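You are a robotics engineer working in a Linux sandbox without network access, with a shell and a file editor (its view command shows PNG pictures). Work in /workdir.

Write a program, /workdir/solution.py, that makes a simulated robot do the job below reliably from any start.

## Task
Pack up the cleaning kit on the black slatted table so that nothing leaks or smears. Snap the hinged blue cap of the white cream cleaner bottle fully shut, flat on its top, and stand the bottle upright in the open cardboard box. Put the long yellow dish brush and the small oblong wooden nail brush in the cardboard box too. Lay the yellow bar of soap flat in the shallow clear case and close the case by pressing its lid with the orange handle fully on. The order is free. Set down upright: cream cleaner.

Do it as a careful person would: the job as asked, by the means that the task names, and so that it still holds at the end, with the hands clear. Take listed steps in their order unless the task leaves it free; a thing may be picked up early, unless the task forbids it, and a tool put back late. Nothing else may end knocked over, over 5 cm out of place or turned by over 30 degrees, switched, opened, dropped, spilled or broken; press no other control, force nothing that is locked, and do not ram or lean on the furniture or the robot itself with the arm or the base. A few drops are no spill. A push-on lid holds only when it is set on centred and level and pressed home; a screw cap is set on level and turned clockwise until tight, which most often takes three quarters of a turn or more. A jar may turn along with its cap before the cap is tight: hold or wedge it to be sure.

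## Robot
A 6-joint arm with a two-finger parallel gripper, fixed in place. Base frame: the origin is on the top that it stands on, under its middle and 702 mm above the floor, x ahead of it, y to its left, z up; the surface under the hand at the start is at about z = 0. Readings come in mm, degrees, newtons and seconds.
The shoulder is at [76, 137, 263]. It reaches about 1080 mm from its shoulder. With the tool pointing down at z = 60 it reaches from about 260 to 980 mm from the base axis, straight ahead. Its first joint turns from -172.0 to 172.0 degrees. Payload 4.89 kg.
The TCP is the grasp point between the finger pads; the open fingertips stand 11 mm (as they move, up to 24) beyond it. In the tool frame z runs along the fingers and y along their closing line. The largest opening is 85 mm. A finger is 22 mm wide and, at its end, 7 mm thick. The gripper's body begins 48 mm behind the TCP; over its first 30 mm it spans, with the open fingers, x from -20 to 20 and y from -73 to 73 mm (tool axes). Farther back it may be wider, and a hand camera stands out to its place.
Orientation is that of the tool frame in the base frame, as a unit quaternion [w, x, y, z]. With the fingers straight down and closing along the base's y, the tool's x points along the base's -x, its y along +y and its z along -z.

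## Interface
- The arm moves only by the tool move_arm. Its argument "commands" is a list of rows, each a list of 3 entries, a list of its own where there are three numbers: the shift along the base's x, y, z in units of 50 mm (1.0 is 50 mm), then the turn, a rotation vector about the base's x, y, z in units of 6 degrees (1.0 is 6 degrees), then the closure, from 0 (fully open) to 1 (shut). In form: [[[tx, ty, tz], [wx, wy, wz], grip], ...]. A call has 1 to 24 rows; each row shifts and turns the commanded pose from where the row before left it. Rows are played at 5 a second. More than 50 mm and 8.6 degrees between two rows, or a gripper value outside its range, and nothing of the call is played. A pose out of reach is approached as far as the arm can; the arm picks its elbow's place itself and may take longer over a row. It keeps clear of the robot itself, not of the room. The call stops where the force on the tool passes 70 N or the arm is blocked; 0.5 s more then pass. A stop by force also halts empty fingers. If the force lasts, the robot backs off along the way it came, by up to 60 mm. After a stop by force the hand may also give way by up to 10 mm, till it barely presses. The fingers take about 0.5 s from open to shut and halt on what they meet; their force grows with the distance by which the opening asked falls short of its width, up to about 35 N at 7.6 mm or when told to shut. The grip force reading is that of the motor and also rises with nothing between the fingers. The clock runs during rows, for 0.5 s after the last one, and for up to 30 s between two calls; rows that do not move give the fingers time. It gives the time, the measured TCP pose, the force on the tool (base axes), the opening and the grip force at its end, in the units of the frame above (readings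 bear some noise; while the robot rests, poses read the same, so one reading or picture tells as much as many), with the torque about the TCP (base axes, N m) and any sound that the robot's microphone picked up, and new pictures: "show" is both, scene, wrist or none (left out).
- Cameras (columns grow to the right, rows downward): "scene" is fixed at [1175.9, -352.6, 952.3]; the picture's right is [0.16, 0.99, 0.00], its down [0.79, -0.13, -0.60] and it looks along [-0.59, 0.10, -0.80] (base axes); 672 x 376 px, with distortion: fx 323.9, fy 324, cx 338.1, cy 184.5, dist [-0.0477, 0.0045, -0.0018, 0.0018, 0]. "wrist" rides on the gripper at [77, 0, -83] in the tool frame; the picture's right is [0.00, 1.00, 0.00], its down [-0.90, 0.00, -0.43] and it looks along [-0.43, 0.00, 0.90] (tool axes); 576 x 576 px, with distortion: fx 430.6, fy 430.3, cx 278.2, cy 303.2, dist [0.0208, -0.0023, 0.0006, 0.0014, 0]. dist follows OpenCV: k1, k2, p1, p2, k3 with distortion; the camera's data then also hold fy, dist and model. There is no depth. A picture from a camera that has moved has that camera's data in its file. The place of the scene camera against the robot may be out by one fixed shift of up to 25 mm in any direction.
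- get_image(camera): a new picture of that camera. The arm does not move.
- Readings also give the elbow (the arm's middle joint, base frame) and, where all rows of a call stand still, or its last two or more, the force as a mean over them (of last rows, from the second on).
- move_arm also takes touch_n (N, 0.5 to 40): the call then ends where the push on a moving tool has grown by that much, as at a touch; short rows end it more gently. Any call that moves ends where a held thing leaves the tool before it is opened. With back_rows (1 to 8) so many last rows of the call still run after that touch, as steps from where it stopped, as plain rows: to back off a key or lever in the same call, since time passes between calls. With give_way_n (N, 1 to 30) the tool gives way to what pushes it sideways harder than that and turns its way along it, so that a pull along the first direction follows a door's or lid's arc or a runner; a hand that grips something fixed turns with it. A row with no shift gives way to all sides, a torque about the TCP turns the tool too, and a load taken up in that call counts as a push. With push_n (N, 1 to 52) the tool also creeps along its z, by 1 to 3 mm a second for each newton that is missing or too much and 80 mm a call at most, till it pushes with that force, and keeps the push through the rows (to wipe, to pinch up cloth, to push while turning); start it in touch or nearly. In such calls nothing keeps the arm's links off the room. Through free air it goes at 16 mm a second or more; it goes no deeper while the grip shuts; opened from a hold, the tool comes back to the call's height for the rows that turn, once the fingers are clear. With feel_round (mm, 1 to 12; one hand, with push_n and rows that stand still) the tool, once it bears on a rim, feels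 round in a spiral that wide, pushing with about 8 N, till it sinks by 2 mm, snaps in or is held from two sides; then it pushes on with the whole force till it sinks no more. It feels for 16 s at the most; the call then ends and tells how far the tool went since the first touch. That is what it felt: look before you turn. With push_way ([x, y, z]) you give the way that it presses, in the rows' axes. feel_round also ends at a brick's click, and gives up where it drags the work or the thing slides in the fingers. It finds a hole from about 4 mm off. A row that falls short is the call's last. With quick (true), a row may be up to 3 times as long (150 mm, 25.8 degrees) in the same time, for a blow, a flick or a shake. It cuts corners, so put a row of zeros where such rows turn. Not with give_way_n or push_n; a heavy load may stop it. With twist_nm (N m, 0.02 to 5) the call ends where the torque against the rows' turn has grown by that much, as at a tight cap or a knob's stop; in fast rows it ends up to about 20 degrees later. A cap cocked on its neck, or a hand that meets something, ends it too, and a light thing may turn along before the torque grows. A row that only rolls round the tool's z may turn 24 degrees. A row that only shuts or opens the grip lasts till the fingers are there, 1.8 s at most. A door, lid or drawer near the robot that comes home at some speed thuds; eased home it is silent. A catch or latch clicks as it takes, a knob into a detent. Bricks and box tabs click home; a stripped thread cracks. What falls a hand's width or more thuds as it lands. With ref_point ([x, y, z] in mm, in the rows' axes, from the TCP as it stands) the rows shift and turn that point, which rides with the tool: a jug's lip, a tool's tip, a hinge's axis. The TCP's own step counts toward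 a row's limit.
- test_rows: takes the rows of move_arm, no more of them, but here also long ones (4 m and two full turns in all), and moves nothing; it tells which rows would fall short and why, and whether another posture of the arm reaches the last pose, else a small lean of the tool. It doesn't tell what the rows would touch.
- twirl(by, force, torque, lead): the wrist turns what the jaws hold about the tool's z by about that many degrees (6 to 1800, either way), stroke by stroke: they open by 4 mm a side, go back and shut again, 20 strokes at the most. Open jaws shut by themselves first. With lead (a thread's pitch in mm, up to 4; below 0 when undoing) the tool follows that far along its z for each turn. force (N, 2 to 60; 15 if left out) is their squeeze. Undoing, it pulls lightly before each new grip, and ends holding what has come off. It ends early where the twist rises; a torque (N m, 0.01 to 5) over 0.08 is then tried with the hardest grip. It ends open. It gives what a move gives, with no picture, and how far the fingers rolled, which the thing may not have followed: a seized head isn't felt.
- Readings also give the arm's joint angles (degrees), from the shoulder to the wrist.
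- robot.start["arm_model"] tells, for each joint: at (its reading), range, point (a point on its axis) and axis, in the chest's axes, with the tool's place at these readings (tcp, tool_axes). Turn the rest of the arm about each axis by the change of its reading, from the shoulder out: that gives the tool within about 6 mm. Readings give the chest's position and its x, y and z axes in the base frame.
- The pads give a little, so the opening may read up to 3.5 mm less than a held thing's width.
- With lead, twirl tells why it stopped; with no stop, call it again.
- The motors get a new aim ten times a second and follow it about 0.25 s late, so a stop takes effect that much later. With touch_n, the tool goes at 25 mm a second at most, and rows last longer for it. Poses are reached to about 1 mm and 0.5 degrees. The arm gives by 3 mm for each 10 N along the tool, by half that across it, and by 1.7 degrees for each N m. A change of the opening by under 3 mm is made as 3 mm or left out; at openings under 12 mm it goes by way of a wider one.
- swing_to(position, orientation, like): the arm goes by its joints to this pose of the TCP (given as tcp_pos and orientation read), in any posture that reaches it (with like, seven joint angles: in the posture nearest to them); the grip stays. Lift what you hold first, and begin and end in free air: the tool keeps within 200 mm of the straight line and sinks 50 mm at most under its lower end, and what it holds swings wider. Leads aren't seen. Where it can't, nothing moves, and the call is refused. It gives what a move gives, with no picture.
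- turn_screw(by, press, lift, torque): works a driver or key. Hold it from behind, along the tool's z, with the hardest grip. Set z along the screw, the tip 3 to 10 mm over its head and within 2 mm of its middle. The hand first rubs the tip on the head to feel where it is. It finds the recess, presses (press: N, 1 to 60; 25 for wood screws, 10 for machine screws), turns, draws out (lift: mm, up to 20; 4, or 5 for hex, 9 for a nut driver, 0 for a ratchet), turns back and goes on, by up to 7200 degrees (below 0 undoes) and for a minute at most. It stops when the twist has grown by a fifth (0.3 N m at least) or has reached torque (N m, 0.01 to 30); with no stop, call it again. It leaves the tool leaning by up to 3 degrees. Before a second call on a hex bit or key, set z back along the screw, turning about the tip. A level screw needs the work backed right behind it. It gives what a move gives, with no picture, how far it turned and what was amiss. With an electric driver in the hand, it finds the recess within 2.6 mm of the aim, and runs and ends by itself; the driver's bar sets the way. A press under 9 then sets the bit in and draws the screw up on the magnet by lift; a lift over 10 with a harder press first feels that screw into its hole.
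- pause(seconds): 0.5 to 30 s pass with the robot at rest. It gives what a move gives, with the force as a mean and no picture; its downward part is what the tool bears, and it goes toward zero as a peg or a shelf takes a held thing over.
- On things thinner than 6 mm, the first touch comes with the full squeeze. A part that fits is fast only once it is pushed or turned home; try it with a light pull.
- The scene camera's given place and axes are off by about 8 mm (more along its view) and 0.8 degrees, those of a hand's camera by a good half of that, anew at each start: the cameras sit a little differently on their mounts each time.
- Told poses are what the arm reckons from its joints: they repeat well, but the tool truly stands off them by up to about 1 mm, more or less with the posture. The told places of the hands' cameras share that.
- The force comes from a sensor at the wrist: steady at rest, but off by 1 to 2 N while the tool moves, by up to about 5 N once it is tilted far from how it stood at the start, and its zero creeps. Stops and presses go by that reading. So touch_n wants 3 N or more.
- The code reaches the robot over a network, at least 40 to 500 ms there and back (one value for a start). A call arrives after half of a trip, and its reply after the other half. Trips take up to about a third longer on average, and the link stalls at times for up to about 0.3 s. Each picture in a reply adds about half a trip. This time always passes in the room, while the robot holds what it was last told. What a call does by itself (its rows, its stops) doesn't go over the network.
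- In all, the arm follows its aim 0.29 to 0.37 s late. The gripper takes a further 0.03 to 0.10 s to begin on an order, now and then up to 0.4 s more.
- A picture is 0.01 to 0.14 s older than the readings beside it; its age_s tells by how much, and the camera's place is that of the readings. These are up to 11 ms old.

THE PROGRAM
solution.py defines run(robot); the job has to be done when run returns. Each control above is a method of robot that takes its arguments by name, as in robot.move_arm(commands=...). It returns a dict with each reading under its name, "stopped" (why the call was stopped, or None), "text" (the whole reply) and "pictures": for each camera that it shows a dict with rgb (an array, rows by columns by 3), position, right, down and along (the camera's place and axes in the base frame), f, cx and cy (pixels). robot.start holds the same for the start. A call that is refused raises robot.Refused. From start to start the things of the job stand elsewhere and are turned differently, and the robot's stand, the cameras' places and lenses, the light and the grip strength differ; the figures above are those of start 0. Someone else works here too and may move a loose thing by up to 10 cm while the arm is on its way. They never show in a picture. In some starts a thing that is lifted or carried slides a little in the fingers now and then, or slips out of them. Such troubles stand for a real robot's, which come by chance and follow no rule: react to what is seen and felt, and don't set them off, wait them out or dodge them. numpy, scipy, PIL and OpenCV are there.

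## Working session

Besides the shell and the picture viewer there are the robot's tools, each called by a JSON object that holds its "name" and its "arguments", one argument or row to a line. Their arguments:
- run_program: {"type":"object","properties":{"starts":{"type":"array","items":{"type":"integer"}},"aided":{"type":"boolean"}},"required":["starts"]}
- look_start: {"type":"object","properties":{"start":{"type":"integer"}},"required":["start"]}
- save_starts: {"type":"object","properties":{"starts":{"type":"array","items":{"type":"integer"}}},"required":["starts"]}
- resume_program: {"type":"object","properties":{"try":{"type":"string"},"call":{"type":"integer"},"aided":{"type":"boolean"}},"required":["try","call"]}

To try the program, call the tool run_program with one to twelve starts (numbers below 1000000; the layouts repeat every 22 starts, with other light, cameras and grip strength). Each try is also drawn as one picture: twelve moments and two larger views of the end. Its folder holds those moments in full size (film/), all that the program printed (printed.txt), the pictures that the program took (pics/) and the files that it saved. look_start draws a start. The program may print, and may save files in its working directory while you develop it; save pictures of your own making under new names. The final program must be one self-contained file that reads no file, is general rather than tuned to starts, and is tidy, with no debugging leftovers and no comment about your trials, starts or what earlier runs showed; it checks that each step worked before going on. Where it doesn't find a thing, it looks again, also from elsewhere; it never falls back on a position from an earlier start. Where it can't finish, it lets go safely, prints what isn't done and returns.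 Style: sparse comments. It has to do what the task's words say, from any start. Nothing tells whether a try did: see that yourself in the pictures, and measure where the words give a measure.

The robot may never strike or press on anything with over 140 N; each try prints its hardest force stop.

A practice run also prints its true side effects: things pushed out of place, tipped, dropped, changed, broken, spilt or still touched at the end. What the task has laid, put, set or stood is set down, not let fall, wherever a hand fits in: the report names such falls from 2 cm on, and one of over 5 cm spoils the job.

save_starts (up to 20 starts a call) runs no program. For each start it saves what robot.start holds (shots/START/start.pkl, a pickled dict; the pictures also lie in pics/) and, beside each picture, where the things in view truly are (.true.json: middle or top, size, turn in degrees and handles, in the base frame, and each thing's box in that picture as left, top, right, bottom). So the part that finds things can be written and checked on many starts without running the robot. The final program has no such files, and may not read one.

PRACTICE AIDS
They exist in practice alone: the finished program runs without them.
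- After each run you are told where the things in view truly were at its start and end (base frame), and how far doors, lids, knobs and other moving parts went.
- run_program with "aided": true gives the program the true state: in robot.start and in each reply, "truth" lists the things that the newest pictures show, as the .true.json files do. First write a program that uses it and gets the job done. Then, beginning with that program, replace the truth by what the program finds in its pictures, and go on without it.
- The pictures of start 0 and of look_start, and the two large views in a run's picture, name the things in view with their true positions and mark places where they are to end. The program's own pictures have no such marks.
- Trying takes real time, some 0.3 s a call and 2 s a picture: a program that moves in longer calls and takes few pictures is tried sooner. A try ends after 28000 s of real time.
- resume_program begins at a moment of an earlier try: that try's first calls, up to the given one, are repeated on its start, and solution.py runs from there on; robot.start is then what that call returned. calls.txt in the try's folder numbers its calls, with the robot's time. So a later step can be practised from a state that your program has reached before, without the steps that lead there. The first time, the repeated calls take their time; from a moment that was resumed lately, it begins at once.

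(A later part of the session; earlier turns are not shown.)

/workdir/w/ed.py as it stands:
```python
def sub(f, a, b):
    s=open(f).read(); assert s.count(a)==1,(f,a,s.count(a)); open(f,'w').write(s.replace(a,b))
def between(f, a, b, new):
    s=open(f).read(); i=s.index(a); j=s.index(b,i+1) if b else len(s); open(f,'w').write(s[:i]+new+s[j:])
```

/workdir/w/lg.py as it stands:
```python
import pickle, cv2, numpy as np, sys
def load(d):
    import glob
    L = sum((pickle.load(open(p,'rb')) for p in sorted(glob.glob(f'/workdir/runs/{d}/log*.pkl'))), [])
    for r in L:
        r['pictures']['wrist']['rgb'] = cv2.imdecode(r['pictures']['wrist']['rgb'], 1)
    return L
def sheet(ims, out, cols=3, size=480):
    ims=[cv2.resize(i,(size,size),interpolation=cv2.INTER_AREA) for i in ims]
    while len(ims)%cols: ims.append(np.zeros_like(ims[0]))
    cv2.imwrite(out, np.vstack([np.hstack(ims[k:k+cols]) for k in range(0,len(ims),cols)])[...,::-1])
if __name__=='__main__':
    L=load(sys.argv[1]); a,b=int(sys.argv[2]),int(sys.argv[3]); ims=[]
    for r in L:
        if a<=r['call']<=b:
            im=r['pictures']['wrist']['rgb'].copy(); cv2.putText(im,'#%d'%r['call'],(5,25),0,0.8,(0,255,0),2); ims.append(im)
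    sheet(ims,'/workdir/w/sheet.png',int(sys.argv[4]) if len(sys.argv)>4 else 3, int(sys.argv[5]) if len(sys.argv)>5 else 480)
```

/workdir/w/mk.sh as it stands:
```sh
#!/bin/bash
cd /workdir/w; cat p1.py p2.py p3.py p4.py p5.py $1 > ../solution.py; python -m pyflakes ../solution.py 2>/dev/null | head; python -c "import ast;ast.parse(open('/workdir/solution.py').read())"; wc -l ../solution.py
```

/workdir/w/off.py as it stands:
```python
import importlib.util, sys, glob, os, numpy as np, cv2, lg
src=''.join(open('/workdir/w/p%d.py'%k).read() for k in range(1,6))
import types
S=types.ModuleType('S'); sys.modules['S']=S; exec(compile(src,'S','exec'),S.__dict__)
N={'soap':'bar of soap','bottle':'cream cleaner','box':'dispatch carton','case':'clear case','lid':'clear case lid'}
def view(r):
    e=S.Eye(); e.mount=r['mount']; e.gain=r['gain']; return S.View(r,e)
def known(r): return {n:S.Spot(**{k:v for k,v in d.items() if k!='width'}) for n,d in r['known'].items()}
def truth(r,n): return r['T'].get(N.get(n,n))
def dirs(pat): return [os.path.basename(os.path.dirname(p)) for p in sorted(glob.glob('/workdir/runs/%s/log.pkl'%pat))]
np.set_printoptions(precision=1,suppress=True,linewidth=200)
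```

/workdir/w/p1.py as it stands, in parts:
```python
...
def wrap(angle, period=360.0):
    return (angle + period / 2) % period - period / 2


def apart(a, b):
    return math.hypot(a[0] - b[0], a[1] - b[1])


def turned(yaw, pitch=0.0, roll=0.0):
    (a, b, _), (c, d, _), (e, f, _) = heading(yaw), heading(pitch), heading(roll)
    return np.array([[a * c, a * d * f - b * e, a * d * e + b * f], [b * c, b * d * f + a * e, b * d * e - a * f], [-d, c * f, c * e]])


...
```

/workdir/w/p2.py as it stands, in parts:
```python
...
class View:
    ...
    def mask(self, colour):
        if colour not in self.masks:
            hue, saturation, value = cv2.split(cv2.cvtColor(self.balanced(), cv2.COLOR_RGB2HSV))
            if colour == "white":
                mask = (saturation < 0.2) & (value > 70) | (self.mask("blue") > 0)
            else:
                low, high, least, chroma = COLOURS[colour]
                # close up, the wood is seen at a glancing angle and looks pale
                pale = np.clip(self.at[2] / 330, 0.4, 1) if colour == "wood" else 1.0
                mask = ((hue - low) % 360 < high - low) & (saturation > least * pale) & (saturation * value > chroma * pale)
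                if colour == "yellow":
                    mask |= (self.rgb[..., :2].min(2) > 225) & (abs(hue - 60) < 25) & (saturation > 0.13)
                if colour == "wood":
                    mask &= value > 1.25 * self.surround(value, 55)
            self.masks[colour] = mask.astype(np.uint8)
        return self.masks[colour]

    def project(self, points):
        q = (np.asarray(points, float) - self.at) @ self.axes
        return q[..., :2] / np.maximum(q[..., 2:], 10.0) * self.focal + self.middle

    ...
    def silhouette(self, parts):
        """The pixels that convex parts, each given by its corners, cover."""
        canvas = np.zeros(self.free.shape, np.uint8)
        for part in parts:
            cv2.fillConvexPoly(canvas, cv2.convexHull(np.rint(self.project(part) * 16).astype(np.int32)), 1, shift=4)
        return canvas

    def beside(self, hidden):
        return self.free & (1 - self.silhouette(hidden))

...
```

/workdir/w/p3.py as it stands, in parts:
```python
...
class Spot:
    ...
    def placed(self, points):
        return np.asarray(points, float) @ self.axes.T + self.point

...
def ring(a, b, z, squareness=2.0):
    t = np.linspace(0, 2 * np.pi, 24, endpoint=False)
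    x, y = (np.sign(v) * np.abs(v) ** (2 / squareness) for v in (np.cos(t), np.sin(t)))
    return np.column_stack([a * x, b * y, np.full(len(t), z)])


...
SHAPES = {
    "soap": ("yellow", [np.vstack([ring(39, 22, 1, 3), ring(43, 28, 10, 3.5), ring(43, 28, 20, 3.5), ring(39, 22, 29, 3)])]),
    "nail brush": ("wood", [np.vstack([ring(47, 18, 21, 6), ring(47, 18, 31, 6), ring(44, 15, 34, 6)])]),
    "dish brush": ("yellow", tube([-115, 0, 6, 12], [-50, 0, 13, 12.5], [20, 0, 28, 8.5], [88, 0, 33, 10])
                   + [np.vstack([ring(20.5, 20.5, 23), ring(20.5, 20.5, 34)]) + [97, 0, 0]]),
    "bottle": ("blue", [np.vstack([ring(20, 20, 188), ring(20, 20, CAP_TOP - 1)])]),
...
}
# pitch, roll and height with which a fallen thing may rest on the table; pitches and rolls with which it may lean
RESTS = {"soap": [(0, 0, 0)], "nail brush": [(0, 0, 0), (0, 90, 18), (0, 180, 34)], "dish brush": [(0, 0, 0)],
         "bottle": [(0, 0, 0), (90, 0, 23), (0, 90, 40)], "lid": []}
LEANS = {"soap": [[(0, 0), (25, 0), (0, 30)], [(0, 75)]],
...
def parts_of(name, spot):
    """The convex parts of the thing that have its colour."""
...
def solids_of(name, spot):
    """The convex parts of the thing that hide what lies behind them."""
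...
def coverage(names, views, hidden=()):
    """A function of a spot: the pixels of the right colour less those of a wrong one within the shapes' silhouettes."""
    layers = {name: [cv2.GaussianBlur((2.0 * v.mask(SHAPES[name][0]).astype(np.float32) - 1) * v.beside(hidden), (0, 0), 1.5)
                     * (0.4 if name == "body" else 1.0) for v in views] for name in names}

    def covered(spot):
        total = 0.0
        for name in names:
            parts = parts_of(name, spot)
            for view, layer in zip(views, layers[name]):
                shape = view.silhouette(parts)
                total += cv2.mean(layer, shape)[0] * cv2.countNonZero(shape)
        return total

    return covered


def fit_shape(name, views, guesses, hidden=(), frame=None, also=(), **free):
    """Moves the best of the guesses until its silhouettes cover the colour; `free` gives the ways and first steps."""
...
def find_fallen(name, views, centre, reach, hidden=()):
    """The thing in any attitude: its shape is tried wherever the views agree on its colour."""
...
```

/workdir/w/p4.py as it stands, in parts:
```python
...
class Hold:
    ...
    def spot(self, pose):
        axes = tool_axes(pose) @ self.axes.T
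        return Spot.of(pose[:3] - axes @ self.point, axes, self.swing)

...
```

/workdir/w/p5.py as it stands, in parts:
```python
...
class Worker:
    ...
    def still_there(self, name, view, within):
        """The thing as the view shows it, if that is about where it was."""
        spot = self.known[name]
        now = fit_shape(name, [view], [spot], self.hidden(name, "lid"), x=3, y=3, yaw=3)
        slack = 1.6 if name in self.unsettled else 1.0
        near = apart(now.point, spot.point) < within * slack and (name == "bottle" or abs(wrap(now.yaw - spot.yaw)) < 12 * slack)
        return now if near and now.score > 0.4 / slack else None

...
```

```bash
cd /workdir/w && python - <<'E'
import lg
for d in ('020_start0','020_start11','021_start1','021_start10','021_start12','021_start15'):
    try:
        L=lg.load(d); print(d,len(L),L[0]['call'],L[-1]['call'],[k for k in L[0].keys()][-8:])
    except Exception as e: print(d,e)
E
grep -n "white\|\"body\"" p?.py | cut -c1-200; grep -c anyhow /workdir/runs/02[01]*/dev.txt
```

```text
020_start0 55 1 187 ['truth', 'pictures', 'call', 'T', 'known', 'held', 'mount', 'gain']
020_start11 50 1 169 ['truth', 'pictures', 'call', 'T', 'known', 'held', 'mount', 'gain']
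021_start1 29 1 88 ['truth', 'pictures', 'call', 'T', 'known', 'held', 'mount', 'gain']
021_start10 list index out of range
021_start12 list index out of range
021_start15 list index out of range
p2.py:60:            if colour == "white":
p3.py:80:    "body": ("white", [np.vstack([ring(22, 39, 5, 2.5), ring(23, 40, 100, 2.5), ring(22, 35, 150, 2.5), ring(20, 21, 186)])]),
p3.py:115:    return parts_of(name, spot) + (parts_of("body", spot) if name == "bottle" else [])
p3.py:171:                     * (0.4 if name == "body" else 1.0) for v in views] for name in names}
p3.py:235:        body = fit_shape("body", views, [replace(best, yaw=yaw) for yaw in range(0, 180, 10)], parts_of("bottle", best), yaw=5)
p3.py:260:    also, found = ("body",) * (name == "bottle"), []
/workdir/runs/020_start0/dev.txt:0
/workdir/runs/020_start11/dev.txt:0
/workdir/runs/021_start1/dev.txt:0
/workdir/runs/021_start10/dev.txt:14
/workdir/runs/021_start12/dev.txt:27
/workdir/runs/021_start15/dev.txt:41
```

```bash
cd /workdir/w && python - <<'E'
from ed import *
sub('p2.py','''mask = (saturation < 0.2) & (value > 70) | (self.mask("blue") > 0)''','''mask = (saturation < 0.2) & (value > 70)''')
sub('p3.py','''    "body": ("white", [np''','''    "tuft": ("white", [np.vstack([ring(25, 25, 1), ring(20.5, 20.5, 23), ring(20.5, 20.5, 34)]) + [98, 0, 0]]),
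    "bristles": ("white", [np.vstack([ring(45, 16, 1, 6), ring(45, 16, 30, 6)])]),
    "body": ("white", [np''')
sub('p3.py','''# pitch, roll and height with which''','''PALE_PART = {"bottle": "body", "dish brush": "tuft", "nail brush": "bristles"}
# pitch, roll and height with which''')
between('p3.py','''    layers = {name: [cv2.GaussianBlur((2.0''','''    def covered(spot):''','''    def layer(name, view):
        mask = view.mask(SHAPES[name][0]) | view.mask(SHAPES[names[0]][0])
        return cv2.GaussianBlur((2 * mask.astype(np.float32) - 1) * view.beside(hidden), (0, 0), 1.5) * (1.0 if name == names[0] else 0.4)

    layers = {name: [layer(name, view) for view in views] for name in names}

''')
sub('p3.py','''            for view, layer in zip(views, layers[name]):
                shape = view.silhouette(parts)
                total += cv2.mean(layer, shape)[0]''','''            for view, weights in zip(views, layers[name]):
                shape = view.silhouette(parts)
                total += cv2.mean(weights, shape)[0]''')
sub('p3.py','''        body = fit_shape("body", views, [replace(best, yaw=yaw) for yaw in range(0, 180, 10)], parts_of("bottle", best), yaw=5)
''','''        turns = [replace(best, yaw=yaw) for yaw in range(0, 180, 10)]
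        body = fit_shape("bottle", views, turns, parts_of("bottle", best), also=["body"], yaw=5)
''')
sub('p3.py','''also, found = ("body",) * (name == "bottle"), []''','''also, found = [PALE_PART[name]] if name in PALE_PART else [], []''')
E
cat > t19.py <<'E'
from off import *
import pickle,time
D=pickle.load(open('fallen.pkl','rb')); ims=[]
for d,c,n,R in D:
    V=[view(r) for r in R]; K=known(R[-1]); t=truth(R[-1],n)
    hid=[p for m,s in K.items() if m not in (n,'lid') for p in S.solids_of(m,s)]
    t0=time.time(); s=S.find_fallen(n,V,np.array(t['centre']),280,hid)
    print(d,c,n,'T',t['yaw'],t.get('tilt'),'| y%.0f p%.0f r%.0f z%.0f s%.2f'%(s.yaw,s.pitch,s.roll,s.z,s.score),s.placed([0,0,20 if n[0]=='d' else 17])-t['centre'],'%.1fs'%(time.time()-t0))
    if t.get('tilt',0)>10:
        v=V[0]; im=v.rgb.copy()
        for nm,col in ((n,(255,0,0)),(S.PALE_PART[n],(0,255,255))):
            cs,_=cv2.findContours(v.silhouette(S.parts_of(nm,s)),0,1); cv2.drawContours(im,cs,-1,col,1)
        cc=v.project(s.point).astype(int); x,y=np.clip(cc-160,0,576-320); ims.append(im[y:y+320,x:x+320])
lg.sheet(ims,'sheet.png',4,380)
E
python t19.py
```

```text
022_start16 70 dish brush T -61.0 0 | y-61 p-0 r-0 z1 s0.99 [-0.6 -0.9  1.8] 3.0s
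023_start26 88 dish brush T 139.0 0 | y139 p-0 r-0 z2 s0.99 [1.1 0.1 2.3] 2.9s
023_start27 51 nail brush T 56.0 90 | y55 p-0 r90 z24 s0.80 [-2.1 -2.1  6.3] 1.6s
023_start28 74 dish brush T -70.0 142 | y-70 p-5 r-131 z23 s0.77 [ 1.  -1.3 -2.1] 2.8s
023_start28 77 dish brush T -70.0 142 | y109 p-0 r-80 z5 s0.73 [ 0.   7.9 -3.6] 2.4s
023_start28 80 dish brush T -70.0 142 | y-69 p-6 r-137 z25 s0.77 [ 0.7  0.6 -1.1] 2.8s
023_start28 101 dish brush T -70.0 142 | y-70 p-5 r-133 z25 s0.75 [ 1.6 -1.5 -0.8] 2.9s
023_start28 234 dish brush T -70.0 142 | y-70 p-5 r-125 z22 s0.77 [ 1.3 -0.3 -1.1] 2.8s
023_start28 251 dish brush T -58.0 138 | y-59 p-5 r147 z27 s0.74 [-2.  -1.3 -3.1] 2.8s
023_start28 271 dish brush T -58.0 138 | y-61 p-5 r152 z27 s0.79 [-2.2 -2.1 -3.3] 3.0s
023_start30 67 dish brush T 141.0 3 | y141 p-0 r-0 z1 s0.97 [0.9 0.6 2.1] 3.1s
023_start30 285 dish brush T 141.0 3 | y142 p-0 r-0 z-0 s0.98 [0.9 0.9 1. ] 3.0s
023_start31 88 dish brush T 83.0 0 | y83 p-0 r-0 z2 s0.98 [ 0.4 -0.7  1.8] 2.9s
```

View /workdir/w/sheet.png

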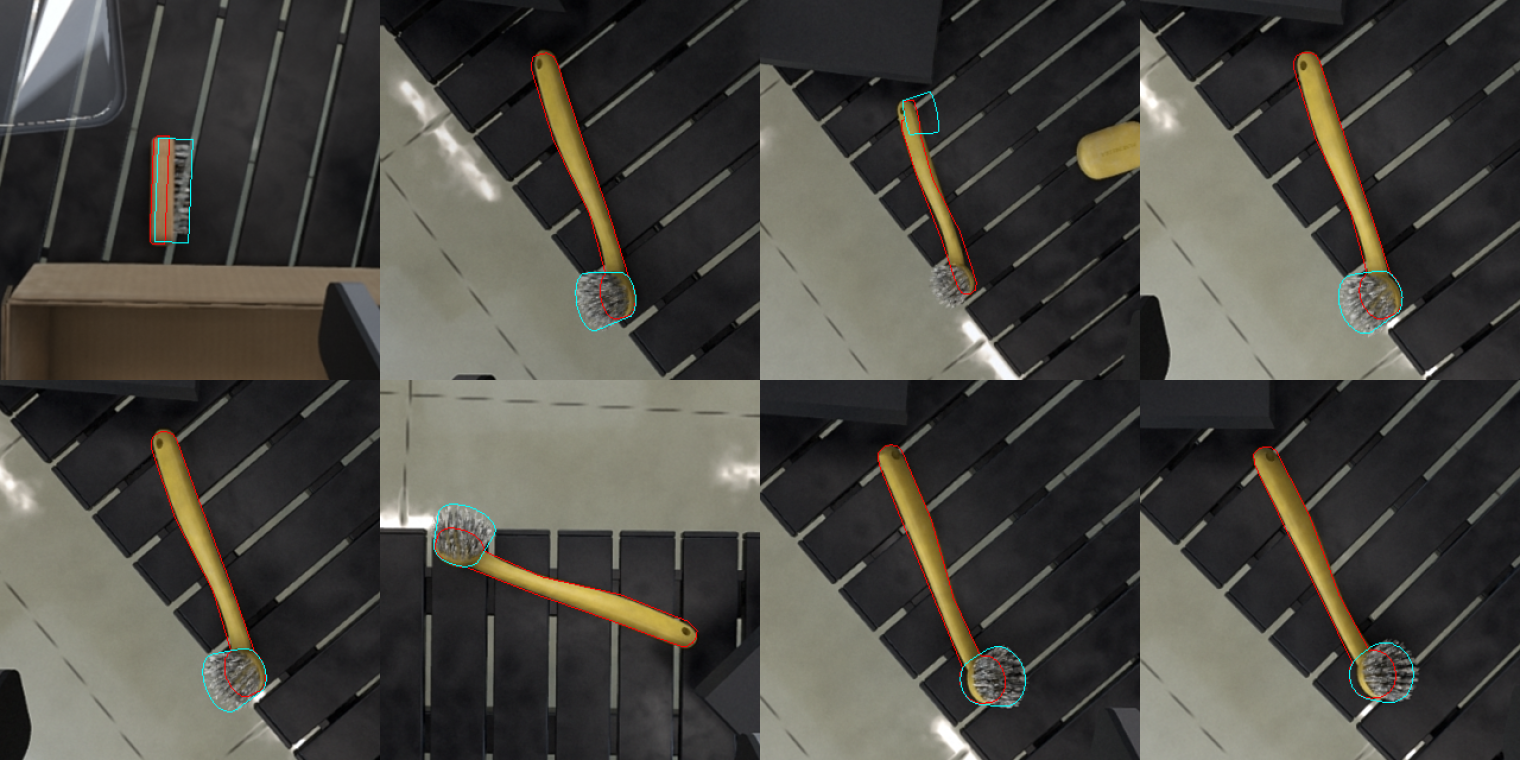

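```bash
cd /workdir/w && python - <<'E'
from ed import *
sub('p3.py','''[np.vstack([ring(45, 16, 1, 6), ring(45, 16, 30, 6)])]''','''[np.vstack([ring(45, 16, 1, 6), ring(47, 18, 21, 6), ring(47, 18, 33, 6)])]''')
sub('p3.py','''(0, 180, 34)], "dish brush": [(0, 0, 0)],
         "bottle": [(0, 0, 0), (90, 0, 23), (0, 90, 40)], "lid": []}''','''(0, 180, 34)], "lid": [],
         "dish brush": [(0, 0, 0), (-5, 140, 25), (-5, -140, 25)], "bottle": [(0, 0, 0), (90, 0, 23), (0, 90, 40)]}''')
sub('p5.py','''        near = apart(now.point, spot.point) < within * slack and (name == "bottle" or abs(wrap(now.yaw - spot.yaw)) < 12 * slack)
''','''        # the ends of the dish brush may lie outside the picture
        shift = (now.point - spot.point) @ turned(spot.yaw) * [0.4 if name == "dish brush" else 1, 1, 0]
        near = np.linalg.norm(shift) < within * slack and (name == "bottle" or abs(wrap(now.yaw - spot.yaw)) < 12 * slack)
''')
E
python t19.py; sed -n '/def find_bottle/,/return best/p' p3.py
```

```text
022_start16 70 dish brush T -61.0 0 | y-61 p-0 r-0 z1 s0.99 [-0.6 -0.9  1.8] 3.7s
023_start26 88 dish brush T 139.0 0 | y139 p-0 r-0 z2 s0.99 [1.1 0.1 2.3] 3.7s
023_start27 51 nail brush T 56.0 90 | y56 p-0 r90 z22 s0.80 [-1.9 -1.9  3.7] 1.7s
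023_start28 74 dish brush T -70.0 142 | y-70 p-5 r-140 z27 s0.74 [ 1.5 -1.8 -0.4] 3.6s
023_start28 77 dish brush T -70.0 142 | y-69 p-5 r-140 z28 s0.75 [ 1.3 -0.4  0.7] 3.2s
023_start28 80 dish brush T -70.0 142 | y-70 p-5 r-140 z27 s0.75 [ 1.5 -1.  -0.1] 3.5s
023_start28 101 dish brush T -70.0 142 | y-70 p-5 r-140 z27 s0.75 [ 2.  -2.2 -0.2] 3.5s
023_start28 234 dish brush T -70.0 142 | y-70 p-5 r-140 z27 s0.75 [ 1.4 -0.8 -0.5] 3.4s
023_start28 251 dish brush T -58.0 138 | y-70 p-5 r-140 z26 s0.75 [-3.7 -4.3 -1.8] 3.4s
023_start28 271 dish brush T -58.0 138 | y-70 p-5 r-140 z27 s0.80 [-3.7 -4.  -1.2] 3.7s
023_start30 67 dish brush T 141.0 3 | y141 p-0 r-0 z1 s0.97 [0.9 0.6 2.1] 3.8s
023_start30 285 dish brush T 141.0 3 | y142 p-0 r-0 z-0 s0.98 [0.9 0.9 1. ] 3.8s
023_start31 88 dish brush T 83.0 0 | y83 p-0 r-0 z2 s0.98 [ 0.4 -0.7  1.8] 3.4s
def find_bottle(views, centre, reach, floor=0.0):
    grid = level_grid(centre, reach, floor + CAP_TOP - 4, 2.0)
    share, count = colour_map(views, "blue", grid)
    votes = cv2.GaussianBlur(((2 * share - 1) * count).astype(np.float32), (0, 0), 5)
    peaks = (votes == cv2.dilate(votes, disc(11))) & (votes > 0.1)
    found = []
    for x, y, _ in grid[peaks][np.argsort(-votes[peaks])][:3]:
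        gaping = [Spot(x, y, yaw, floor, swing=swing) for yaw in range(0, 360, 20) for swing in (60, 110, 145)]
        found.append(fit_shape("bottle", views, gaping, x=4, y=4, yaw=12, swing=15))
        found.append(fit_shape("bottle", views, [Spot(x, y, 0, floor)], x=4, y=4))
    found = [s for s in found if s.score > 0.55 and (s.swing == 0 or 30 < s.swing < 160)]
    best = max(found, key=coverage(["bottle"], views), default=None)
    if best and best.swing == 0:
        turns = [replace(best, yaw=yaw) for yaw in range(0, 180, 10)]
        body = fit_shape("bottle", views, turns, parts_of("bottle", best), also=["body"], yaw=5)
        best.yaw = body.yaw
    return best
```

```bash
cd /workdir/w && ./mk.sh dev.py
```

```text
1677 ../solution.py
```

{"name": "run_program", "arguments": {
  "starts": [22,30,32,33,34,35,36,37,38,39,40,41],
  "aided": true
}}

```text
start 22: the program ran to its end; ended at 449 s after 188 calls; force stops 0; side effects: none; picture: runs/024_start22/film.png
truly, at the start (base frame, mm): cream cleaner flip lid middle [532.0, 24.0, 224.0], turned to 110.0 degrees (shut 0.0, open 150.0); cream cleaner middle [549.0, 49.0, 103.0], turned 145.0 degrees; dish brush middle [187.0, -303.0, 20.0], turned 16.0 degrees; dispatch carton middle [821.0, -47.0, 65.0], turned 125.0 degrees; nail brush middle [522.0, -141.0, 17.0], turned -102.0 degrees; bar of soap middle [438.0, -217.0, 15.0], turned 94.0 degrees; clear case top [652.0, -345.0, 4.0], turned 140.0 degrees; clear case middle [652.0, -345.0, 17.0], turned 140.0 degrees; case handle middle [554.0, -592.0, 15.0], turned to -0.0 degrees (shut 0.0, open 180.0); clear case lid middle [565.0, -581.0, 7.0], turned -45.0 degrees
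truly, at the end (base frame, mm): cream cleaner flip lid middle [751.0, -39.0, 216.0], turned to -0.0 degrees (shut 0.0, open 150.0); cream cleaner middle [750.0, -39.0, 109.0], turned 130.0 degrees; carton top [820.0, -50.0, 6.0], turned 125.0 degrees; dish brush middle [834.0, -28.0, 26.0], turned -43.0 degrees; dispatch carton middle [821.0, -47.0, 65.0], turned 125.0 degrees; nail brush middle [845.0, -128.0, 23.0], turned -32.0 degrees; bar of soap middle [648.0, -346.0, 19.0], turned 110.0 degrees; clear case top [651.0, -345.0, 4.0], turned 140.0 degrees; clear case middle [651.0, -345.0, 17.0], turned 140.0 degrees; utensil crock middle [1047.0, -240.0, 80.0], turned -45.0 degrees; clear case lid middle [649.0, -347.0, 35.0], turned -40.0 degrees; case handle middle [639.0, -359.0, 43.0], turned to 0.5 degrees (shut 0.0, open 180.0)
truly, parts that move: cream cleaner flip lid turns from 0 (shut) to 150 (open) degrees: 110 at the start, -0 to 110 on the way, -0 at the end; case handle turns from 0 (shut) to 180 (open) degrees: -0 at the start, -0 to 1 on the way, 0.5 at the end
The cleaning kit is packed.

start 30: the program ran to its end; ended at 843 s after 365 calls; force stops 0; side effects: cream cleaner tipped; cream cleaner was dropped, not set down; cream cleaner was let fall 10 cm into its place; picture: runs/024_start30/film.png
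truly, at the start (base frame, mm): cream cleaner flip lid middle [389.0, 5.0, 224.0], turned to 110.0 degrees (shut 0.0, open 150.0); cream cleaner middle [393.0, -25.0, 103.0], turned 7.0 degrees; carton top [763.0, -19.0, 6.0], turned 128.0 degrees; dish brush middle [166.0, -373.0, 20.0], turned 141.0 degrees; dispatch carton middle [764.0, -15.0, 65.0], turned 128.0 degrees; nail brush middle [356.0, -281.0, 17.0], turned 54.0 degrees; bar of soap middle [496.0, -174.0, 15.0], turned 72.0 degrees; clear case top [672.0, -318.0, 4.0], turned -45.0 degrees; clear case middle [672.0, -318.0, 17.0], turned -45.0 degrees
truly, at the end (base frame, mm): cream cleaner flip lid middle [233.0, -68.0, 23.0], turned to 0.0 degrees (shut 0.0, open 150.0); cream cleaner middle [340.0, -67.0, 23.0], turned 91.0 degrees; carton top [763.0, -19.0, 6.0], turned 128.0 degrees; dish brush middle [780.0, 6.0, 26.0], turned 136.0 degrees; dispatch carton middle [764.0, -15.0, 65.0], turned 128.0 degrees; nail brush middle [793.0, -93.0, 23.0], turned -30.0 degrees; bar of soap middle [671.0, -319.0, 19.0], turned 105.0 degrees; clear case top [672.0, -318.0, 4.0], turned -45.0 degrees; clear case middle [672.0, -318.0, 17.0], turned -45.0 degrees; flat brush middle [340.0, 57.0, 13.0], turned 34.0 degrees; flat brush sleeve middle [338.0, 55.0, 8.0]; laundry brush middle [363.0, 167.0, 36.0], turned 50.0 degrees
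truly, parts that move: cream cleaner flip lid turns from 0 (shut) to 150 (open) degrees: 110 at the start, -0 to 110 on the way, 0 at the end; case handle turns from 0 (shut) to 180 (open) degrees: -0 at the start, -0 to 0.6 on the way, 0.4 at the end
Setback in standing the bottle in the box: stopped in row 5: the held thing left the tool; the commanded pose is now the measured one
Setback in standing the bottle in the box: the bottle came to bear 114 mm too high
solution.py:1326: UserWarning: Gimbal lock detected. Setting third angle to zero since it is not possible to uniquely determine all angles.
  way, upright = plan_raising(spot, self.known, self.obstacles(name))
Setback in standing the bottle in the box: there is no room to stand the bottle up
Setback in standing the bottle in the box: there is no room to stand the bottle up
Setback in standing the bottle in the box: there is no room to stand the bottle up
Setback in standing the bottle in the box: there is no room to stand the bottle up
Setback in standing the bottle in the box: there is no room to stand the bottle up
Setback in standing the bottle in the box: there is no room to stand the bottle up
Setback in standing the bottle in the box: there is no room to stand the bottle up
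Setback in standing the bottle in the box: there is no room to stand the bottle up
Setback in standing the bottle in the box: there is no room to stand the bottle up
Setback in standing the bottle in the box: there is no room to stand the bottle up
Setback in standing the bottle in the box: there is no room to stand the bottle up
Setback in standing the bottle in the box: there is no room to stand the bottle up
Setback in standing the bottle in the box: there is no room to stand the bottle up
Not done: standing the bottle in the box; making sure of the packed bottle and its cap

start 32: the program ran to its end; ended at 452 s after 192 calls; force stops 0; side effects: none; picture: runs/024_start32/film.png
truly, at the start (base frame, mm): cream cleaner flip lid middle [459.0, -64.0, 224.0], turned to 110.0 degrees (shut 0.0, open 150.0); cream cleaner middle [480.0, -85.0, 103.0], turned 44.0 degrees; carton top [762.0, 31.0, 6.0], turned -44.0 degrees; dish brush middle [293.0, -399.0, 20.0], turned -43.0 degrees; dispatch carton middle [762.0, 28.0, 65.0], turned -44.0 degrees; nail brush middle [458.0, -276.0, 17.0], turned -144.0 degrees; bar of soap middle [397.0, -167.0, 15.0], turned -130.0 degrees; clear case top [720.0, -389.0, 4.0], turned -41.0 degrees; clear case middle [720.0, -389.0, 17.0], turned -41.0 degrees
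truly, at the end (base frame, mm): cream cleaner flip lid middle [713.0, 15.0, 216.0], turned to -0.0 degrees (shut 0.0, open 150.0); cream cleaner middle [713.0, 15.0, 109.0], turned -45.0 degrees; carton top [762.0, 32.0, 6.0], turned -44.0 degrees; dish brush middle [769.0, 57.0, 26.0], turned -31.0 degrees; dispatch carton middle [762.0, 28.0, 65.0], turned -44.0 degrees; nail brush middle [804.0, -41.0, 23.0], turned 158.0 degrees; bar of soap middle [721.0, -389.0, 19.0], turned -72.0 degrees; clear case middle [719.0, -388.0, 17.0], turned -41.0 degrees
truly, parts that move: cream cleaner flip lid turns from 0 (shut) to 150 (open) degrees: 110 at the start, -0 to 110 on the way, -0 at the end; case handle turns from 0 (shut) to 180 (open) degrees: -0 at the start, -0 to 0.7 on the way, 0.3 at the end
The cleaning kit is packed.

start 33: the program ran to its end; ended at 476 s after 187 calls; force stops 0; side effects: none; picture: runs/024_start33/film.png
truly, at the start (base frame, mm): cream cleaner flip lid middle [653.0, -70.0, 224.0], turned to 110.0 degrees (shut 0.0, open 150.0); cream cleaner middle [682.0, -61.0, 103.0], turned 106.0 degrees; carton top [972.0, -136.0, 6.0], turned -38.0 degrees; dish brush middle [465.0, -486.0, 20.0], turned 84.0 degrees; dispatch carton middle [972.0, -140.0, 65.0], turned -38.0 degrees; nail brush middle [412.0, -296.0, 17.0], turned 136.0 degrees; bar of soap middle [574.0, -218.0, 15.0], turned -176.0 degrees; clear case top [808.0, -340.0, 4.0], turned -32.0 degrees; clear case middle [808.0, -340.0, 17.0], turned -32.0 degrees
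truly, at the end (base frame, mm): cream cleaner flip lid middle [879.0, -121.0, 216.0], turned to -0.0 degrees (shut 0.0, open 150.0); cream cleaner middle [880.0, -121.0, 109.0], turned -39.0 degrees; carton top [972.0, -136.0, 6.0], turned -38.0 degrees; dish brush middle [985.0, -100.0, 26.0], turned 144.0 degrees; dispatch carton middle [972.0, -139.0, 65.0], turned -38.0 degrees; nail brush middle [998.0, -195.0, 23.0], turned -173.0 degrees; bar of soap middle [808.0, -342.0, 19.0], turned 177.0 degrees; clear case top [808.0, -341.0, 4.0], turned -32.0 degrees; clear case middle [808.0, -341.0, 17.0], turned -32.0 degrees; clear case lid middle [807.0, -343.0, 35.0], turned -32.0 degrees; case handle middle [799.0, -356.0, 43.0], turned to 0.2 degrees (shut 0.0, open 180.0)
truly, parts that move: cream cleaner flip lid turns from 0 (shut) to 150 (open) degrees: 110 at the start, -0 to 110 on the way, -0 at the end; case handle turns from 0 (shut) to 180 (open) degrees: -0 at the start, -0 to 0.7 on the way, 0.2 at the end
The cleaning kit is packed.

start 34: the program ran to its end; ended at 510 s after 198 calls; force stops 0; side effects: none; picture: runs/024_start34/film.png
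truly, at the start (base frame, mm): cream cleaner flip lid middle [475.0, 38.0, 224.0], turned to 110.0 degrees (shut 0.0, open 150.0); cream cleaner middle [498.0, 17.0, 103.0], turned 48.0 degrees; carton top [882.0, -70.0, 6.0], turned -55.0 degrees; dish brush middle [398.0, -419.0, 20.0], turned 157.0 degrees; dispatch carton middle [881.0, -74.0, 65.0], turned -55.0 degrees; nail brush middle [488.0, -287.0, 17.0], turned -170.0 degrees; bar of soap middle [401.0, -220.0, 15.0], turned 84.0 degrees; clear case top [743.0, -318.0, 4.0], turned -45.0 degrees; clear case middle [743.0, -318.0, 17.0], turned -45.0 degrees
truly, at the end (base frame, mm): cream cleaner flip lid middle [826.0, -49.0, 216.0], turned to -0.0 degrees (shut 0.0, open 150.0); cream cleaner middle [826.0, -49.0, 109.0], turned -22.0 degrees; carton top [883.0, -70.0, 6.0], turned -55.0 degrees; dish brush middle [906.0, -40.0, 26.0], turned 133.0 degrees; dispatch carton middle [881.0, -74.0, 65.0], turned -55.0 degrees; nail brush middle [909.0, -149.0, 23.0], turned 147.0 degrees; bar of soap middle [742.0, -318.0, 19.0], turned 105.0 degrees; clear case top [743.0, -319.0, 4.0], turned -45.0 degrees; clear case middle [743.0, -319.0, 17.0], turned -45.0 degrees; clear case lid middle [741.0, -320.0, 35.0], turned -45.0 degrees; case handle middle [730.0, -332.0, 43.0], turned to 0.5 degrees (shut 0.0, open 180.0); utensil crock middle [1117.0, -240.0, 80.0], turned -45.0 degrees
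truly, parts that move: cream cleaner flip lid turns from 0 (shut) to 150 (open) degrees: 110 at the start, 0 to 110 on the way, -0 at the end; case handle turns from 0 (shut) to 180 (open) degrees: -0 at the start, -0 to 0.7 on the way, 0.5 at the end
Setback in packing the dish brush: the dish brush is not where it was
The cleaning kit is packed.

start 35: the program ran to its end; ended at 500 s after 191 calls; force stops 0; side effects: none; picture: runs/024_start35/film.png
truly, at the start (base frame, mm): cream cleaner flip lid middle [695.0, -46.0, 224.0], turned to 110.0 degrees (shut 0.0, open 150.0); cream cleaner middle [722.0, -60.0, 103.0], turned 62.0 degrees; carton top [994.0, -113.0, 6.0], turned -42.0 degrees; dish brush middle [287.0, -345.0, 20.0], turned -170.0 degrees; dispatch carton middle [993.0, -117.0, 65.0], turned -42.0 degrees; nail brush middle [400.0, -521.0, 17.0], turned 100.0 degrees; bar of soap middle [580.0, -309.0, 15.0], turned 20.0 degrees; clear case top [859.0, -340.0, 4.0], turned -37.0 degrees; clear case middle [859.0, -340.0, 17.0], turned -37.0 degrees; laundry brush middle [505.0, 96.0, 36.0], turned 50.0 degrees; laundry brush sleeve middle [503.0, 94.0, 16.0]; flat brush sleeve middle [479.0, -15.0, 8.0]; ladle sleeve middle [475.0, 160.0, 9.0]; sauce ladle sleeve middle [377.0, -25.0, 7.0]
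truly, at the end (base frame, mm): cream cleaner flip lid middle [904.0, -89.0, 216.0], turned to -0.0 degrees (shut 0.0, open 150.0); cream cleaner middle [904.0, -89.0, 109.0], turned -40.0 degrees; carton top [994.0, -113.0, 6.0], turned -42.0 degrees; dish brush middle [1009.0, -79.0, 26.0], turned 140.0 degrees; dispatch carton middle [993.0, -117.0, 65.0], turned -42.0 degrees; nail brush middle [1014.0, -176.0, 23.0], turned 3.0 degrees; bar of soap middle [858.0, -341.0, 19.0], turned -7.0 degrees; clear case top [859.0, -342.0, 4.0], turned -37.0 degrees; clear case middle [859.0, -342.0, 17.0], turned -37.0 degrees; clear case lid middle [857.0, -343.0, 35.0], turned -37.0 degrees; case handle middle [848.0, -356.0, 42.0], turned to 0.1 degrees (shut 0.0, open 180.0); utensil crock middle [1188.0, -311.0, 80.0], turned -45.0 degrees
truly, parts that move: cream cleaner flip lid turns from 0 (shut) to 150 (open) degrees: 110 at the start, -0 to 110 on the way, -0 at the end; case handle turns from 0 (shut) to 180 (open) degrees: -0 at the start, -0 to 0.6 on the way, 0.1 at the end
The cleaning kit is packed.

start 36: the program ran to its end; ended at 471 s after 189 calls; force stops 0; side effects: none; picture: runs/024_start36/film.png
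truly, at the start (base frame, mm): cream cleaner flip lid middle [572.0, -114.0, 224.0], turned to 110.0 degrees (shut 0.0, open 150.0); cream cleaner middle [549.0, -95.0, 103.0], turned -130.0 degrees; dish brush middle [297.0, -318.0, 20.0], turned 125.0 degrees; dispatch carton middle [959.0, -137.0, 65.0], turned 42.0 degrees; nail brush middle [483.0, -473.0, 17.0], turned 169.0 degrees; bar of soap middle [492.0, -250.0, 15.0], turned 120.0 degrees; clear case top [813.0, -400.0, 4.0], turned 132.0 degrees; clear case middle [813.0, -400.0, 17.0], turned 132.0 degrees; laundry brush middle [505.0, 96.0, 36.0], turned 50.0 degrees; flat brush sleeve middle [479.0, -15.0, 8.0]; laundry brush sleeve middle [503.0, 94.0, 16.0]
truly, at the end (base frame, mm): cream cleaner flip lid middle [866.0, -160.0, 216.0], turned to -0.0 degrees (shut 0.0, open 150.0); cream cleaner middle [866.0, -161.0, 109.0], turned -147.0 degrees; carton top [955.0, -136.0, 6.0], turned 42.0 degrees; dish brush middle [979.0, -171.0, 26.0], turned -146.0 degrees; dispatch carton middle [959.0, -137.0, 65.0], turned 42.0 degrees; nail brush middle [995.0, -62.0, 23.0], turned -93.0 degrees; bar of soap middle [812.0, -398.0, 19.0], turned 101.0 degrees; clear case top [814.0, -400.0, 4.0], turned 132.0 degrees; clear case middle [814.0, -400.0, 17.0], turned 132.0 degrees; clear case lid middle [812.0, -401.0, 35.0], turned -49.0 degrees; case handle middle [800.0, -412.0, 42.0], turned to 0.2 degrees (shut 0.0, open 180.0)
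truly, parts that move: cream cleaner flip lid turns from 0 (shut) to 150 (open) degrees: 110 at the start, -0 to 110 on the way, -0 at the end; case handle turns from 0 (shut) to 180 (open) degrees: -0 at the start, -0 to 0.3 on the way, 0.2 at the end
The cleaning kit is packed.

start 37: the program ran to its end; ended at 509 s after 179 calls; force stops 0; side effects: none; picture: runs/024_start37/film.png
truly, at the start (base frame, mm): cream cleaner flip lid middle [441.0, 42.0, 224.0], turned to 110.0 degrees (shut 0.0, open 150.0); cream cleaner middle [436.0, 12.0, 103.0], turned -9.0 degrees; carton top [758.0, 20.0, 6.0], turned -44.0 degrees; dish brush middle [225.0, -250.0, 20.0], turned 176.0 degrees; dispatch carton middle [758.0, 16.0, 65.0], turned -44.0 degrees; nail brush middle [336.0, -418.0, 17.0], turned -78.0 degrees; bar of soap middle [390.0, -136.0, 15.0], turned 157.0 degrees; clear case top [688.0, -301.0, 4.0], turned 126.0 degrees; clear case middle [688.0, -301.0, 17.0], turned 126.0 degrees; laundry brush middle [363.0, 238.0, 36.0], turned 50.0 degrees; laundry brush sleeve middle [362.0, 236.0, 16.0]
truly, at the end (base frame, mm): cream cleaner flip lid middle [707.0, 22.0, 216.0], turned to -0.0 degrees (shut 0.0, open 150.0); cream cleaner middle [707.0, 22.0, 109.0], turned -10.0 degrees; dish brush middle [784.0, 46.0, 26.0], turned 144.0 degrees; dispatch carton middle [758.0, 16.0, 65.0], turned -44.0 degrees; nail brush middle [799.0, -52.0, 23.0], turned -22.0 degrees; bar of soap middle [688.0, -302.0, 19.0], turned 155.0 degrees; clear case top [688.0, -301.0, 4.0], turned 126.0 degrees; clear case middle [688.0, -301.0, 17.0], turned 126.0 degrees; clear case lid middle [686.0, -302.0, 35.0], turned -54.0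 degrees
truly, parts that move: cream cleaner flip lid turns from 0 (shut) to 150 (open) degrees: 110 at the start, -0 to 110 on the way, -0 at the end; case handle turns from 0 (shut) to 180 (open) degrees: -0 at the start, -0 to 0.6 on the way, 0.4 at the end
The cleaning kit is packed.

start 38: the program ran to its end; ended at 448 s after 184 calls; force stops 0; side effects: none; picture: runs/024_start38/film.png
truly, at the start (base frame, mm): cream cleaner flip lid middle [510.0, -103.0, 224.0], turned to 110.0 degrees (shut 0.0, open 150.0); cream cleaner middle [520.0, -132.0, 103.0], turned 18.0 degrees; carton top [772.0, 29.0, 6.0], turned 129.0 degrees; dish brush middle [408.0, -416.0, 20.0], turned -62.0 degrees; dispatch carton middle [773.0, 32.0, 65.0], turned 129.0 degrees; nail brush middle [292.0, -496.0, 17.0], turned -144.0 degrees; bar of soap middle [403.0, -247.0, 15.0], turned -45.0 degrees; clear case top [671.0, -297.0, 4.0], turned -56.0 degrees; clear case middle [671.0, -297.0, 17.0], turned -56.0 degrees; laundry brush middle [399.0, 132.0, 36.0], turned 50.0 degrees
truly, at the end (base frame, mm): cream cleaner flip lid middle [720.0, 32.0, 216.0], turned to -0.0 degrees (shut 0.0, open 150.0); cream cleaner middle [720.0, 32.0, 109.0], turned -51.0 degrees; carton top [772.0, 29.0, 6.0], turned 129.0 degrees; dish brush middle [785.0, 52.0, 26.0], turned -38.0 degrees; dispatch carton middle [773.0, 32.0, 65.0], turned 129.0 degrees; nail brush middle [798.0, -44.0, 23.0], turned 151.0 degrees; bar of soap middle [672.0, -298.0, 19.0], turned -27.0 degrees; clear case top [671.0, -298.0, 4.0], turned -56.0 degrees; clear case middle [671.0, -298.0, 17.0], turned -56.0 degrees; shoe brush sleeve middle [533.0, 213.0,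 12.0]; clear case lid middle [669.0, -300.0, 35.0], turned -57.0 degrees; case handle middle [656.0, -309.0, 43.0], turned to 0.5 degrees (shut 0.0, open 180.0)
truly, parts that move: cream cleaner flip lid turns from 0 (shut) to 150 (open) degrees: 110 at the start, -0 to 110 on the way, -0 at the end; case handle turns from 0 (shut) to 180 (open) degrees: -0 at the start, -0 to 0.8 on the way, 0.5 at the end
The cleaning kit is packed.

start 39: the program ran to its end; ended at 519 s after 189 calls; force stops 0; side effects: none; picture: runs/024_start39/film.png
truly, at the start (base frame, mm): cream cleaner flip lid middle [713.0, 114.0, 224.0], turned to 110.0 degrees (shut 0.0, open 150.0); cream cleaner middle [688.0, 133.0, 103.0], turned -126.0 degrees; carton top [839.0, -39.0, 6.0], turned -54.0 degrees; dish brush middle [291.0, -266.0, 20.0], turned 17.0 degrees; dispatch carton middle [838.0, -43.0, 65.0], turned -54.0 degrees; nail brush middle [436.0, -370.0, 17.0], turned 164.0 degrees; bar of soap middle [547.0, -185.0, 15.0], turned 111.0 degrees; clear case top [743.0, -318.0, 4.0], turned -45.0 degrees; clear case middle [743.0, -318.0, 17.0], turned -45.0 degrees
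truly, at the end (base frame, mm): cream cleaner flip lid middle [783.0, -35.0, 216.0], turned to -0.0 degrees (shut 0.0, open 150.0); cream cleaner middle [783.0, -35.0, 109.0], turned 127.0 degrees; carton top [839.0, -39.0, 6.0], turned -54.0 degrees; dish brush middle [849.0, -12.0, 26.0], turned -41.0 degrees; dispatch carton middle [838.0, -42.0, 65.0], turned -54.0 degrees; nail brush middle [867.0, -115.0, 23.0], turned 149.0 degrees; bar of soap middle [743.0, -318.0, 19.0], turned 106.0 degrees; clear case top [743.0, -319.0, 4.0], turned -45.0 degrees; clear case middle [743.0, -319.0, 17.0], turned -45.0 degrees; clear case lid middle [741.0, -320.0, 35.0], turned -45.0 degrees; case handle middle [730.0, -332.0, 43.0], turned to 1.1 degrees (shut 0.0, open 180.0)
truly, parts that move: cream cleaner flip lid turns from 0 (shut) to 150 (open) degrees: 110 at the start, -0 to 110 on the way, -0 at the end; case handle turns from 0 (shut) to 180 (open) degrees: -0 at the start, -0 to 8.9 on the way, 1.1 at the end
The cleaning kit is packed.

start 40: the program ran to its end; ended at 448 s after 182 calls; force stops 0; side effects: none; picture: runs/024_start40/film.png
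truly, at the start (base frame, mm): cream cleaner flip lid middle [546.0, 49.0, 224.0], turned to 110.0 degrees (shut 0.0, open 150.0); cream cleaner middle [576.0, 46.0, 103.0], turned 84.0 degrees; carton top [806.0, -85.0, 6.0], turned -45.0 degrees; dish brush middle [184.0, -246.0, 20.0], turned -133.0 degrees; dispatch carton middle [806.0, -88.0, 65.0], turned -45.0 degrees; nail brush middle [279.0, -320.0, 17.0], turned -101.0 degrees; bar of soap middle [411.0, -221.0, 15.0], turned 63.0 degrees; clear case top [672.0, -318.0, 4.0], turned -45.0 degrees; clear case middle [672.0, -318.0, 17.0], turned -45.0 degrees
truly, at the end (base frame, mm): cream cleaner flip lid middle [729.0, -77.0, 216.0], turned to -0.0 degrees (shut 0.0, open 150.0); cream cleaner middle [729.0, -77.0, 109.0], turned 132.0 degrees; carton top [806.0, -84.0, 6.0], turned -45.0 degrees; dish brush middle [828.0, -63.0, 26.0], turned 142.0 degrees; dispatch carton middle [806.0, -88.0, 65.0], turned -45.0 degrees; nail brush middle [824.0, -147.0, 23.0], turned -180.0 degrees; bar of soap middle [671.0, -318.0, 19.0], turned 105.0 degrees; clear case top [672.0, -318.0, 4.0], turned -45.0 degrees; clear case middle [672.0, -318.0, 17.0], turned -45.0 degrees; clear case lid middle [670.0, -319.0, 35.0], turned -45.0 degrees; case handle middle [659.0, -331.0, 42.0], turned to 0.2 degrees (shut 0.0, open 180.0); utensil crock middle [1047.0, -240.0, 80.0], turned -45.0 degrees
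truly, parts that move: cream cleaner flip lid turns from 0 (shut) to 150 (open) degrees: 110 at the start, 0 to 110 on the way, -0 at the end; case handle turns from 0 (shut) to 180 (open) degrees: -0 at the start, -0 to 0.4 on the way, 0.2 at the end
The cleaning kit is packed.

start 41: the program ran to its end; ended at 494 s after 201 calls; force stops 0; side effects: none; picture: runs/024_start41/film.png
truly, at the start (base frame, mm): cream cleaner flip lid middle [692.0, -4.0, 224.0], turned to 110.0 degrees (shut 0.0, open 150.0); cream cleaner middle [680.0, -32.0, 103.0], turned -22.0 degrees; carton top [948.0, -155.0, 6.0], turned -45.0 degrees; dish brush middle [321.0, -294.0, 20.0], turned 124.0 degrees; dispatch carton middle [947.0, -159.0, 65.0], turned -45.0 degrees; nail brush middle [709.0, -258.0, 17.0], turned -30.0 degrees; bar of soap middle [506.0, -323.0, 15.0], turned 106.0 degrees; clear case top [853.0, -428.0, 4.0], turned 118.0 degrees; clear case middle [853.0, -428.0, 17.0], turned 118.0 degrees; flat brush middle [482.0, -14.0, 13.0], turned 34.0 degrees; flat brush sleeve middle [479.0, -15.0, 8.0]
truly, at the end (base frame, mm): cream cleaner flip lid middle [863.0, -137.0, 216.0], turned to -0.0 degrees (shut 0.0, open 150.0); cream cleaner middle [864.0, -137.0, 109.0], turned -46.0 degrees; carton top [948.0, -155.0, 6.0], turned -45.0 degrees; dish brush middle [958.0, -127.0, 26.0], turned 137.0 degrees; dispatch carton middle [947.0, -159.0, 65.0], turned -45.0 degrees; nail brush middle [984.0, -231.0, 23.0], turned -22.0 degrees; bar of soap middle [852.0, -429.0, 19.0], turned 87.0 degrees; clear case top [852.0, -429.0, 4.0], turned 118.0 degrees; clear case middle [852.0, -429.0, 17.0], turned 118.0 degrees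; clear case lid middle [850.0, -430.0, 35.0], turned -62.0 degrees; case handle middle [837.0, -438.0, 42.0], turned to 0.1 degrees (shut 0.0, open 180.0)
truly, parts that move: cream cleaner flip lid turns from 0 (shut) to 150 (open) degrees: 110 at the start, -0 to 110 on the way, -0 at the end; case handle turns from 0 (shut) to 180 (open) degrees: -0 at the start, -0 to 0.3 on the way, 0.1 at the end
Setback in packing the nail brush: the nail brush is not where it was
The cleaning kit is packed.
```

```bash
cd /workdir/w && grep -n "" /workdir/runs/024_start30/dev.txt | sed -n 27,62p | cut -c1-220; python lg.py 024_start30 78 135 5 300
```

```text
27:#67 t190 lower 1.7
28:#73 t200 still_there dish brush True d=[-2.5  7.8] dyaw 2.8 s0.99 err[4.7 7.6 0. ]
29:#73 t200 pack dish brush DONE T[780.0, 6.0, 26.0] y136.0 t4
30:#75 t204 search box (763.3 -17.8 0.0 y127.9 p-0 r-0 sw0 s0.95) err[-0.7 -2.8  0. ] 
31:#76 t207 search bottle (393.6 -25.4 0.0 y98.4 p-0 r-0 sw0 s0.85) err[ 0.6 -0.4  0. ] 
32:#78 t214 still_there bottle True d=[0.7 0.2] dyaw 1.2 s0.92 err[ 0.6 -0.4  0. ]
33:#83 t222 still_there bottle True d=[1.5 0.7] dyaw 2.5 s0.91 err[ 0.6 -0.4  0. ]
34:#85 t227 grasp bottle open 39.5 pose [393.3 -25.3 210.   98.    0.3   0.3] local [  0.1   0.3 210. ]
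35:      #86 [] stopped in row 5: the held thing left the tool; the commande [393.5 -25.8 249.2] open 18.2
36:  !! #86 pick ['bottle'] stopped in row 5: the held thing left the tool; the commanded pose is now the measured one
37:  !! #86 pack ['bottle'] stopped in row 5: the held thing left the tool; the commanded pose is now the measured one
38:#93 t240 search box (764.2 -17.1 0.0 y-52.2 p-0 r-0 sw0 s0.95) err[ 0.2 -2.1  0. ] 
39:#97 t254 search_anyhow bottle (442.8 159.5 134.7 y0.8 p-40 r64 sw0 s0.80) err[26.  89.5 66.1] T[389.0, -23.0, 103.0] y9.0 t0 cap-0.0
40:#99 t263 still_there bottle True d=[ 3.1 -3.8] dyaw -1.3 s0.77 err[26.  89.5 66.1]
41:#103 t271 still_there bottle True d=[ 0.7 -1.9] dyaw -0.5 s0.52 err[26.  89.5 66.1]
42:#105 t274 grasp bottle open 39.1 pose [ 387.9  -23.6  207.8 -106.5   29.9   -0.1] local [  3.3   3.7 204.6]
43:#109 t290 target_moved no
44:#109 t290 bring [704.6 -14.2 210.6 -95.3 -40.4   0. ] held err[ 4.1 45.3 -9. ] T[700.0, -63.0, 277.0] y19.0 t26 cap0.3
45:#110 t294 lower 114.0
46:  !! #110 pack ['bottle'] the bottle came to bear 114 mm too high
47:  !! #116 lower [] nothing bears the bottle
48:  !! #116 put_back [] nothing bears the bottle
49:  !! #121 lower [] nothing bears the bottle
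50:  !! #121 put_back [] nothing bears the bottle
51:  !! #125 lower [] nothing bears the bottle
52:      moved cream cleaner [442.0, -44.0, 140.0] -> [340.0, -66.0, 23.0] 81.0 91.0 t 90 tcp [413.4 -25.3 240.4]
53:#132 t344 search box (763.2 -18.1 0.0 y127.6 p-0 r-0 sw0 s0.96) err[-0.8 -3.1  0. ] 
54:#135 t353 search_anyhow bottle (443.0 -65.3 27.8 y-179.7 p90 r0 sw0 s0.63) err[-0.   1.1  4.8] T[340.0, -67.0, 23.0] y91.0 t90 cap0.0
55:#138 t368 search_anyhow bottle (442.4 -64.9 30.1 y-179.7 p90 r-0 sw0 s0.64) err[-0.6  1.7  7.1] T[340.0, -67.0, 23.0] y91.0 t90 cap0.0
56:#141 t382 search_anyhow bottle (442.4 -63.9 32.5 y-179.5 p90 r0 sw0 s0.60) err[-0.6  2.1  9.5] T[340.0, -67.0, 23.0] y91.0 t90 cap0.0
57:  !! #141 pick ['bottle'] there is no room to stand the bottle up
58:  !! #141 pack ['bottle'] there is no room to stand the bottle up
59:#150 t398 search case (671.4 -316.7 0.0 y135.0 p0 r0 sw0 s0.89) err[-0.6  1.3  0. ] 
60:#151 t401 search soap (495.7 -172.2 0.0 y-108.7 p0 r0 sw0 s0.97) err[-0.3  1.8  0. ] 
61:#153 t406 still_there soap True d=[2.3 0.9] dyaw 0.7 s0.98 err[-0.3  1.8  0. ]
62:#155 t411 still_there soap True d=[4.4 1.1] dyaw 1.3 s0.84 err[-0.3  1.8  0. ]
```

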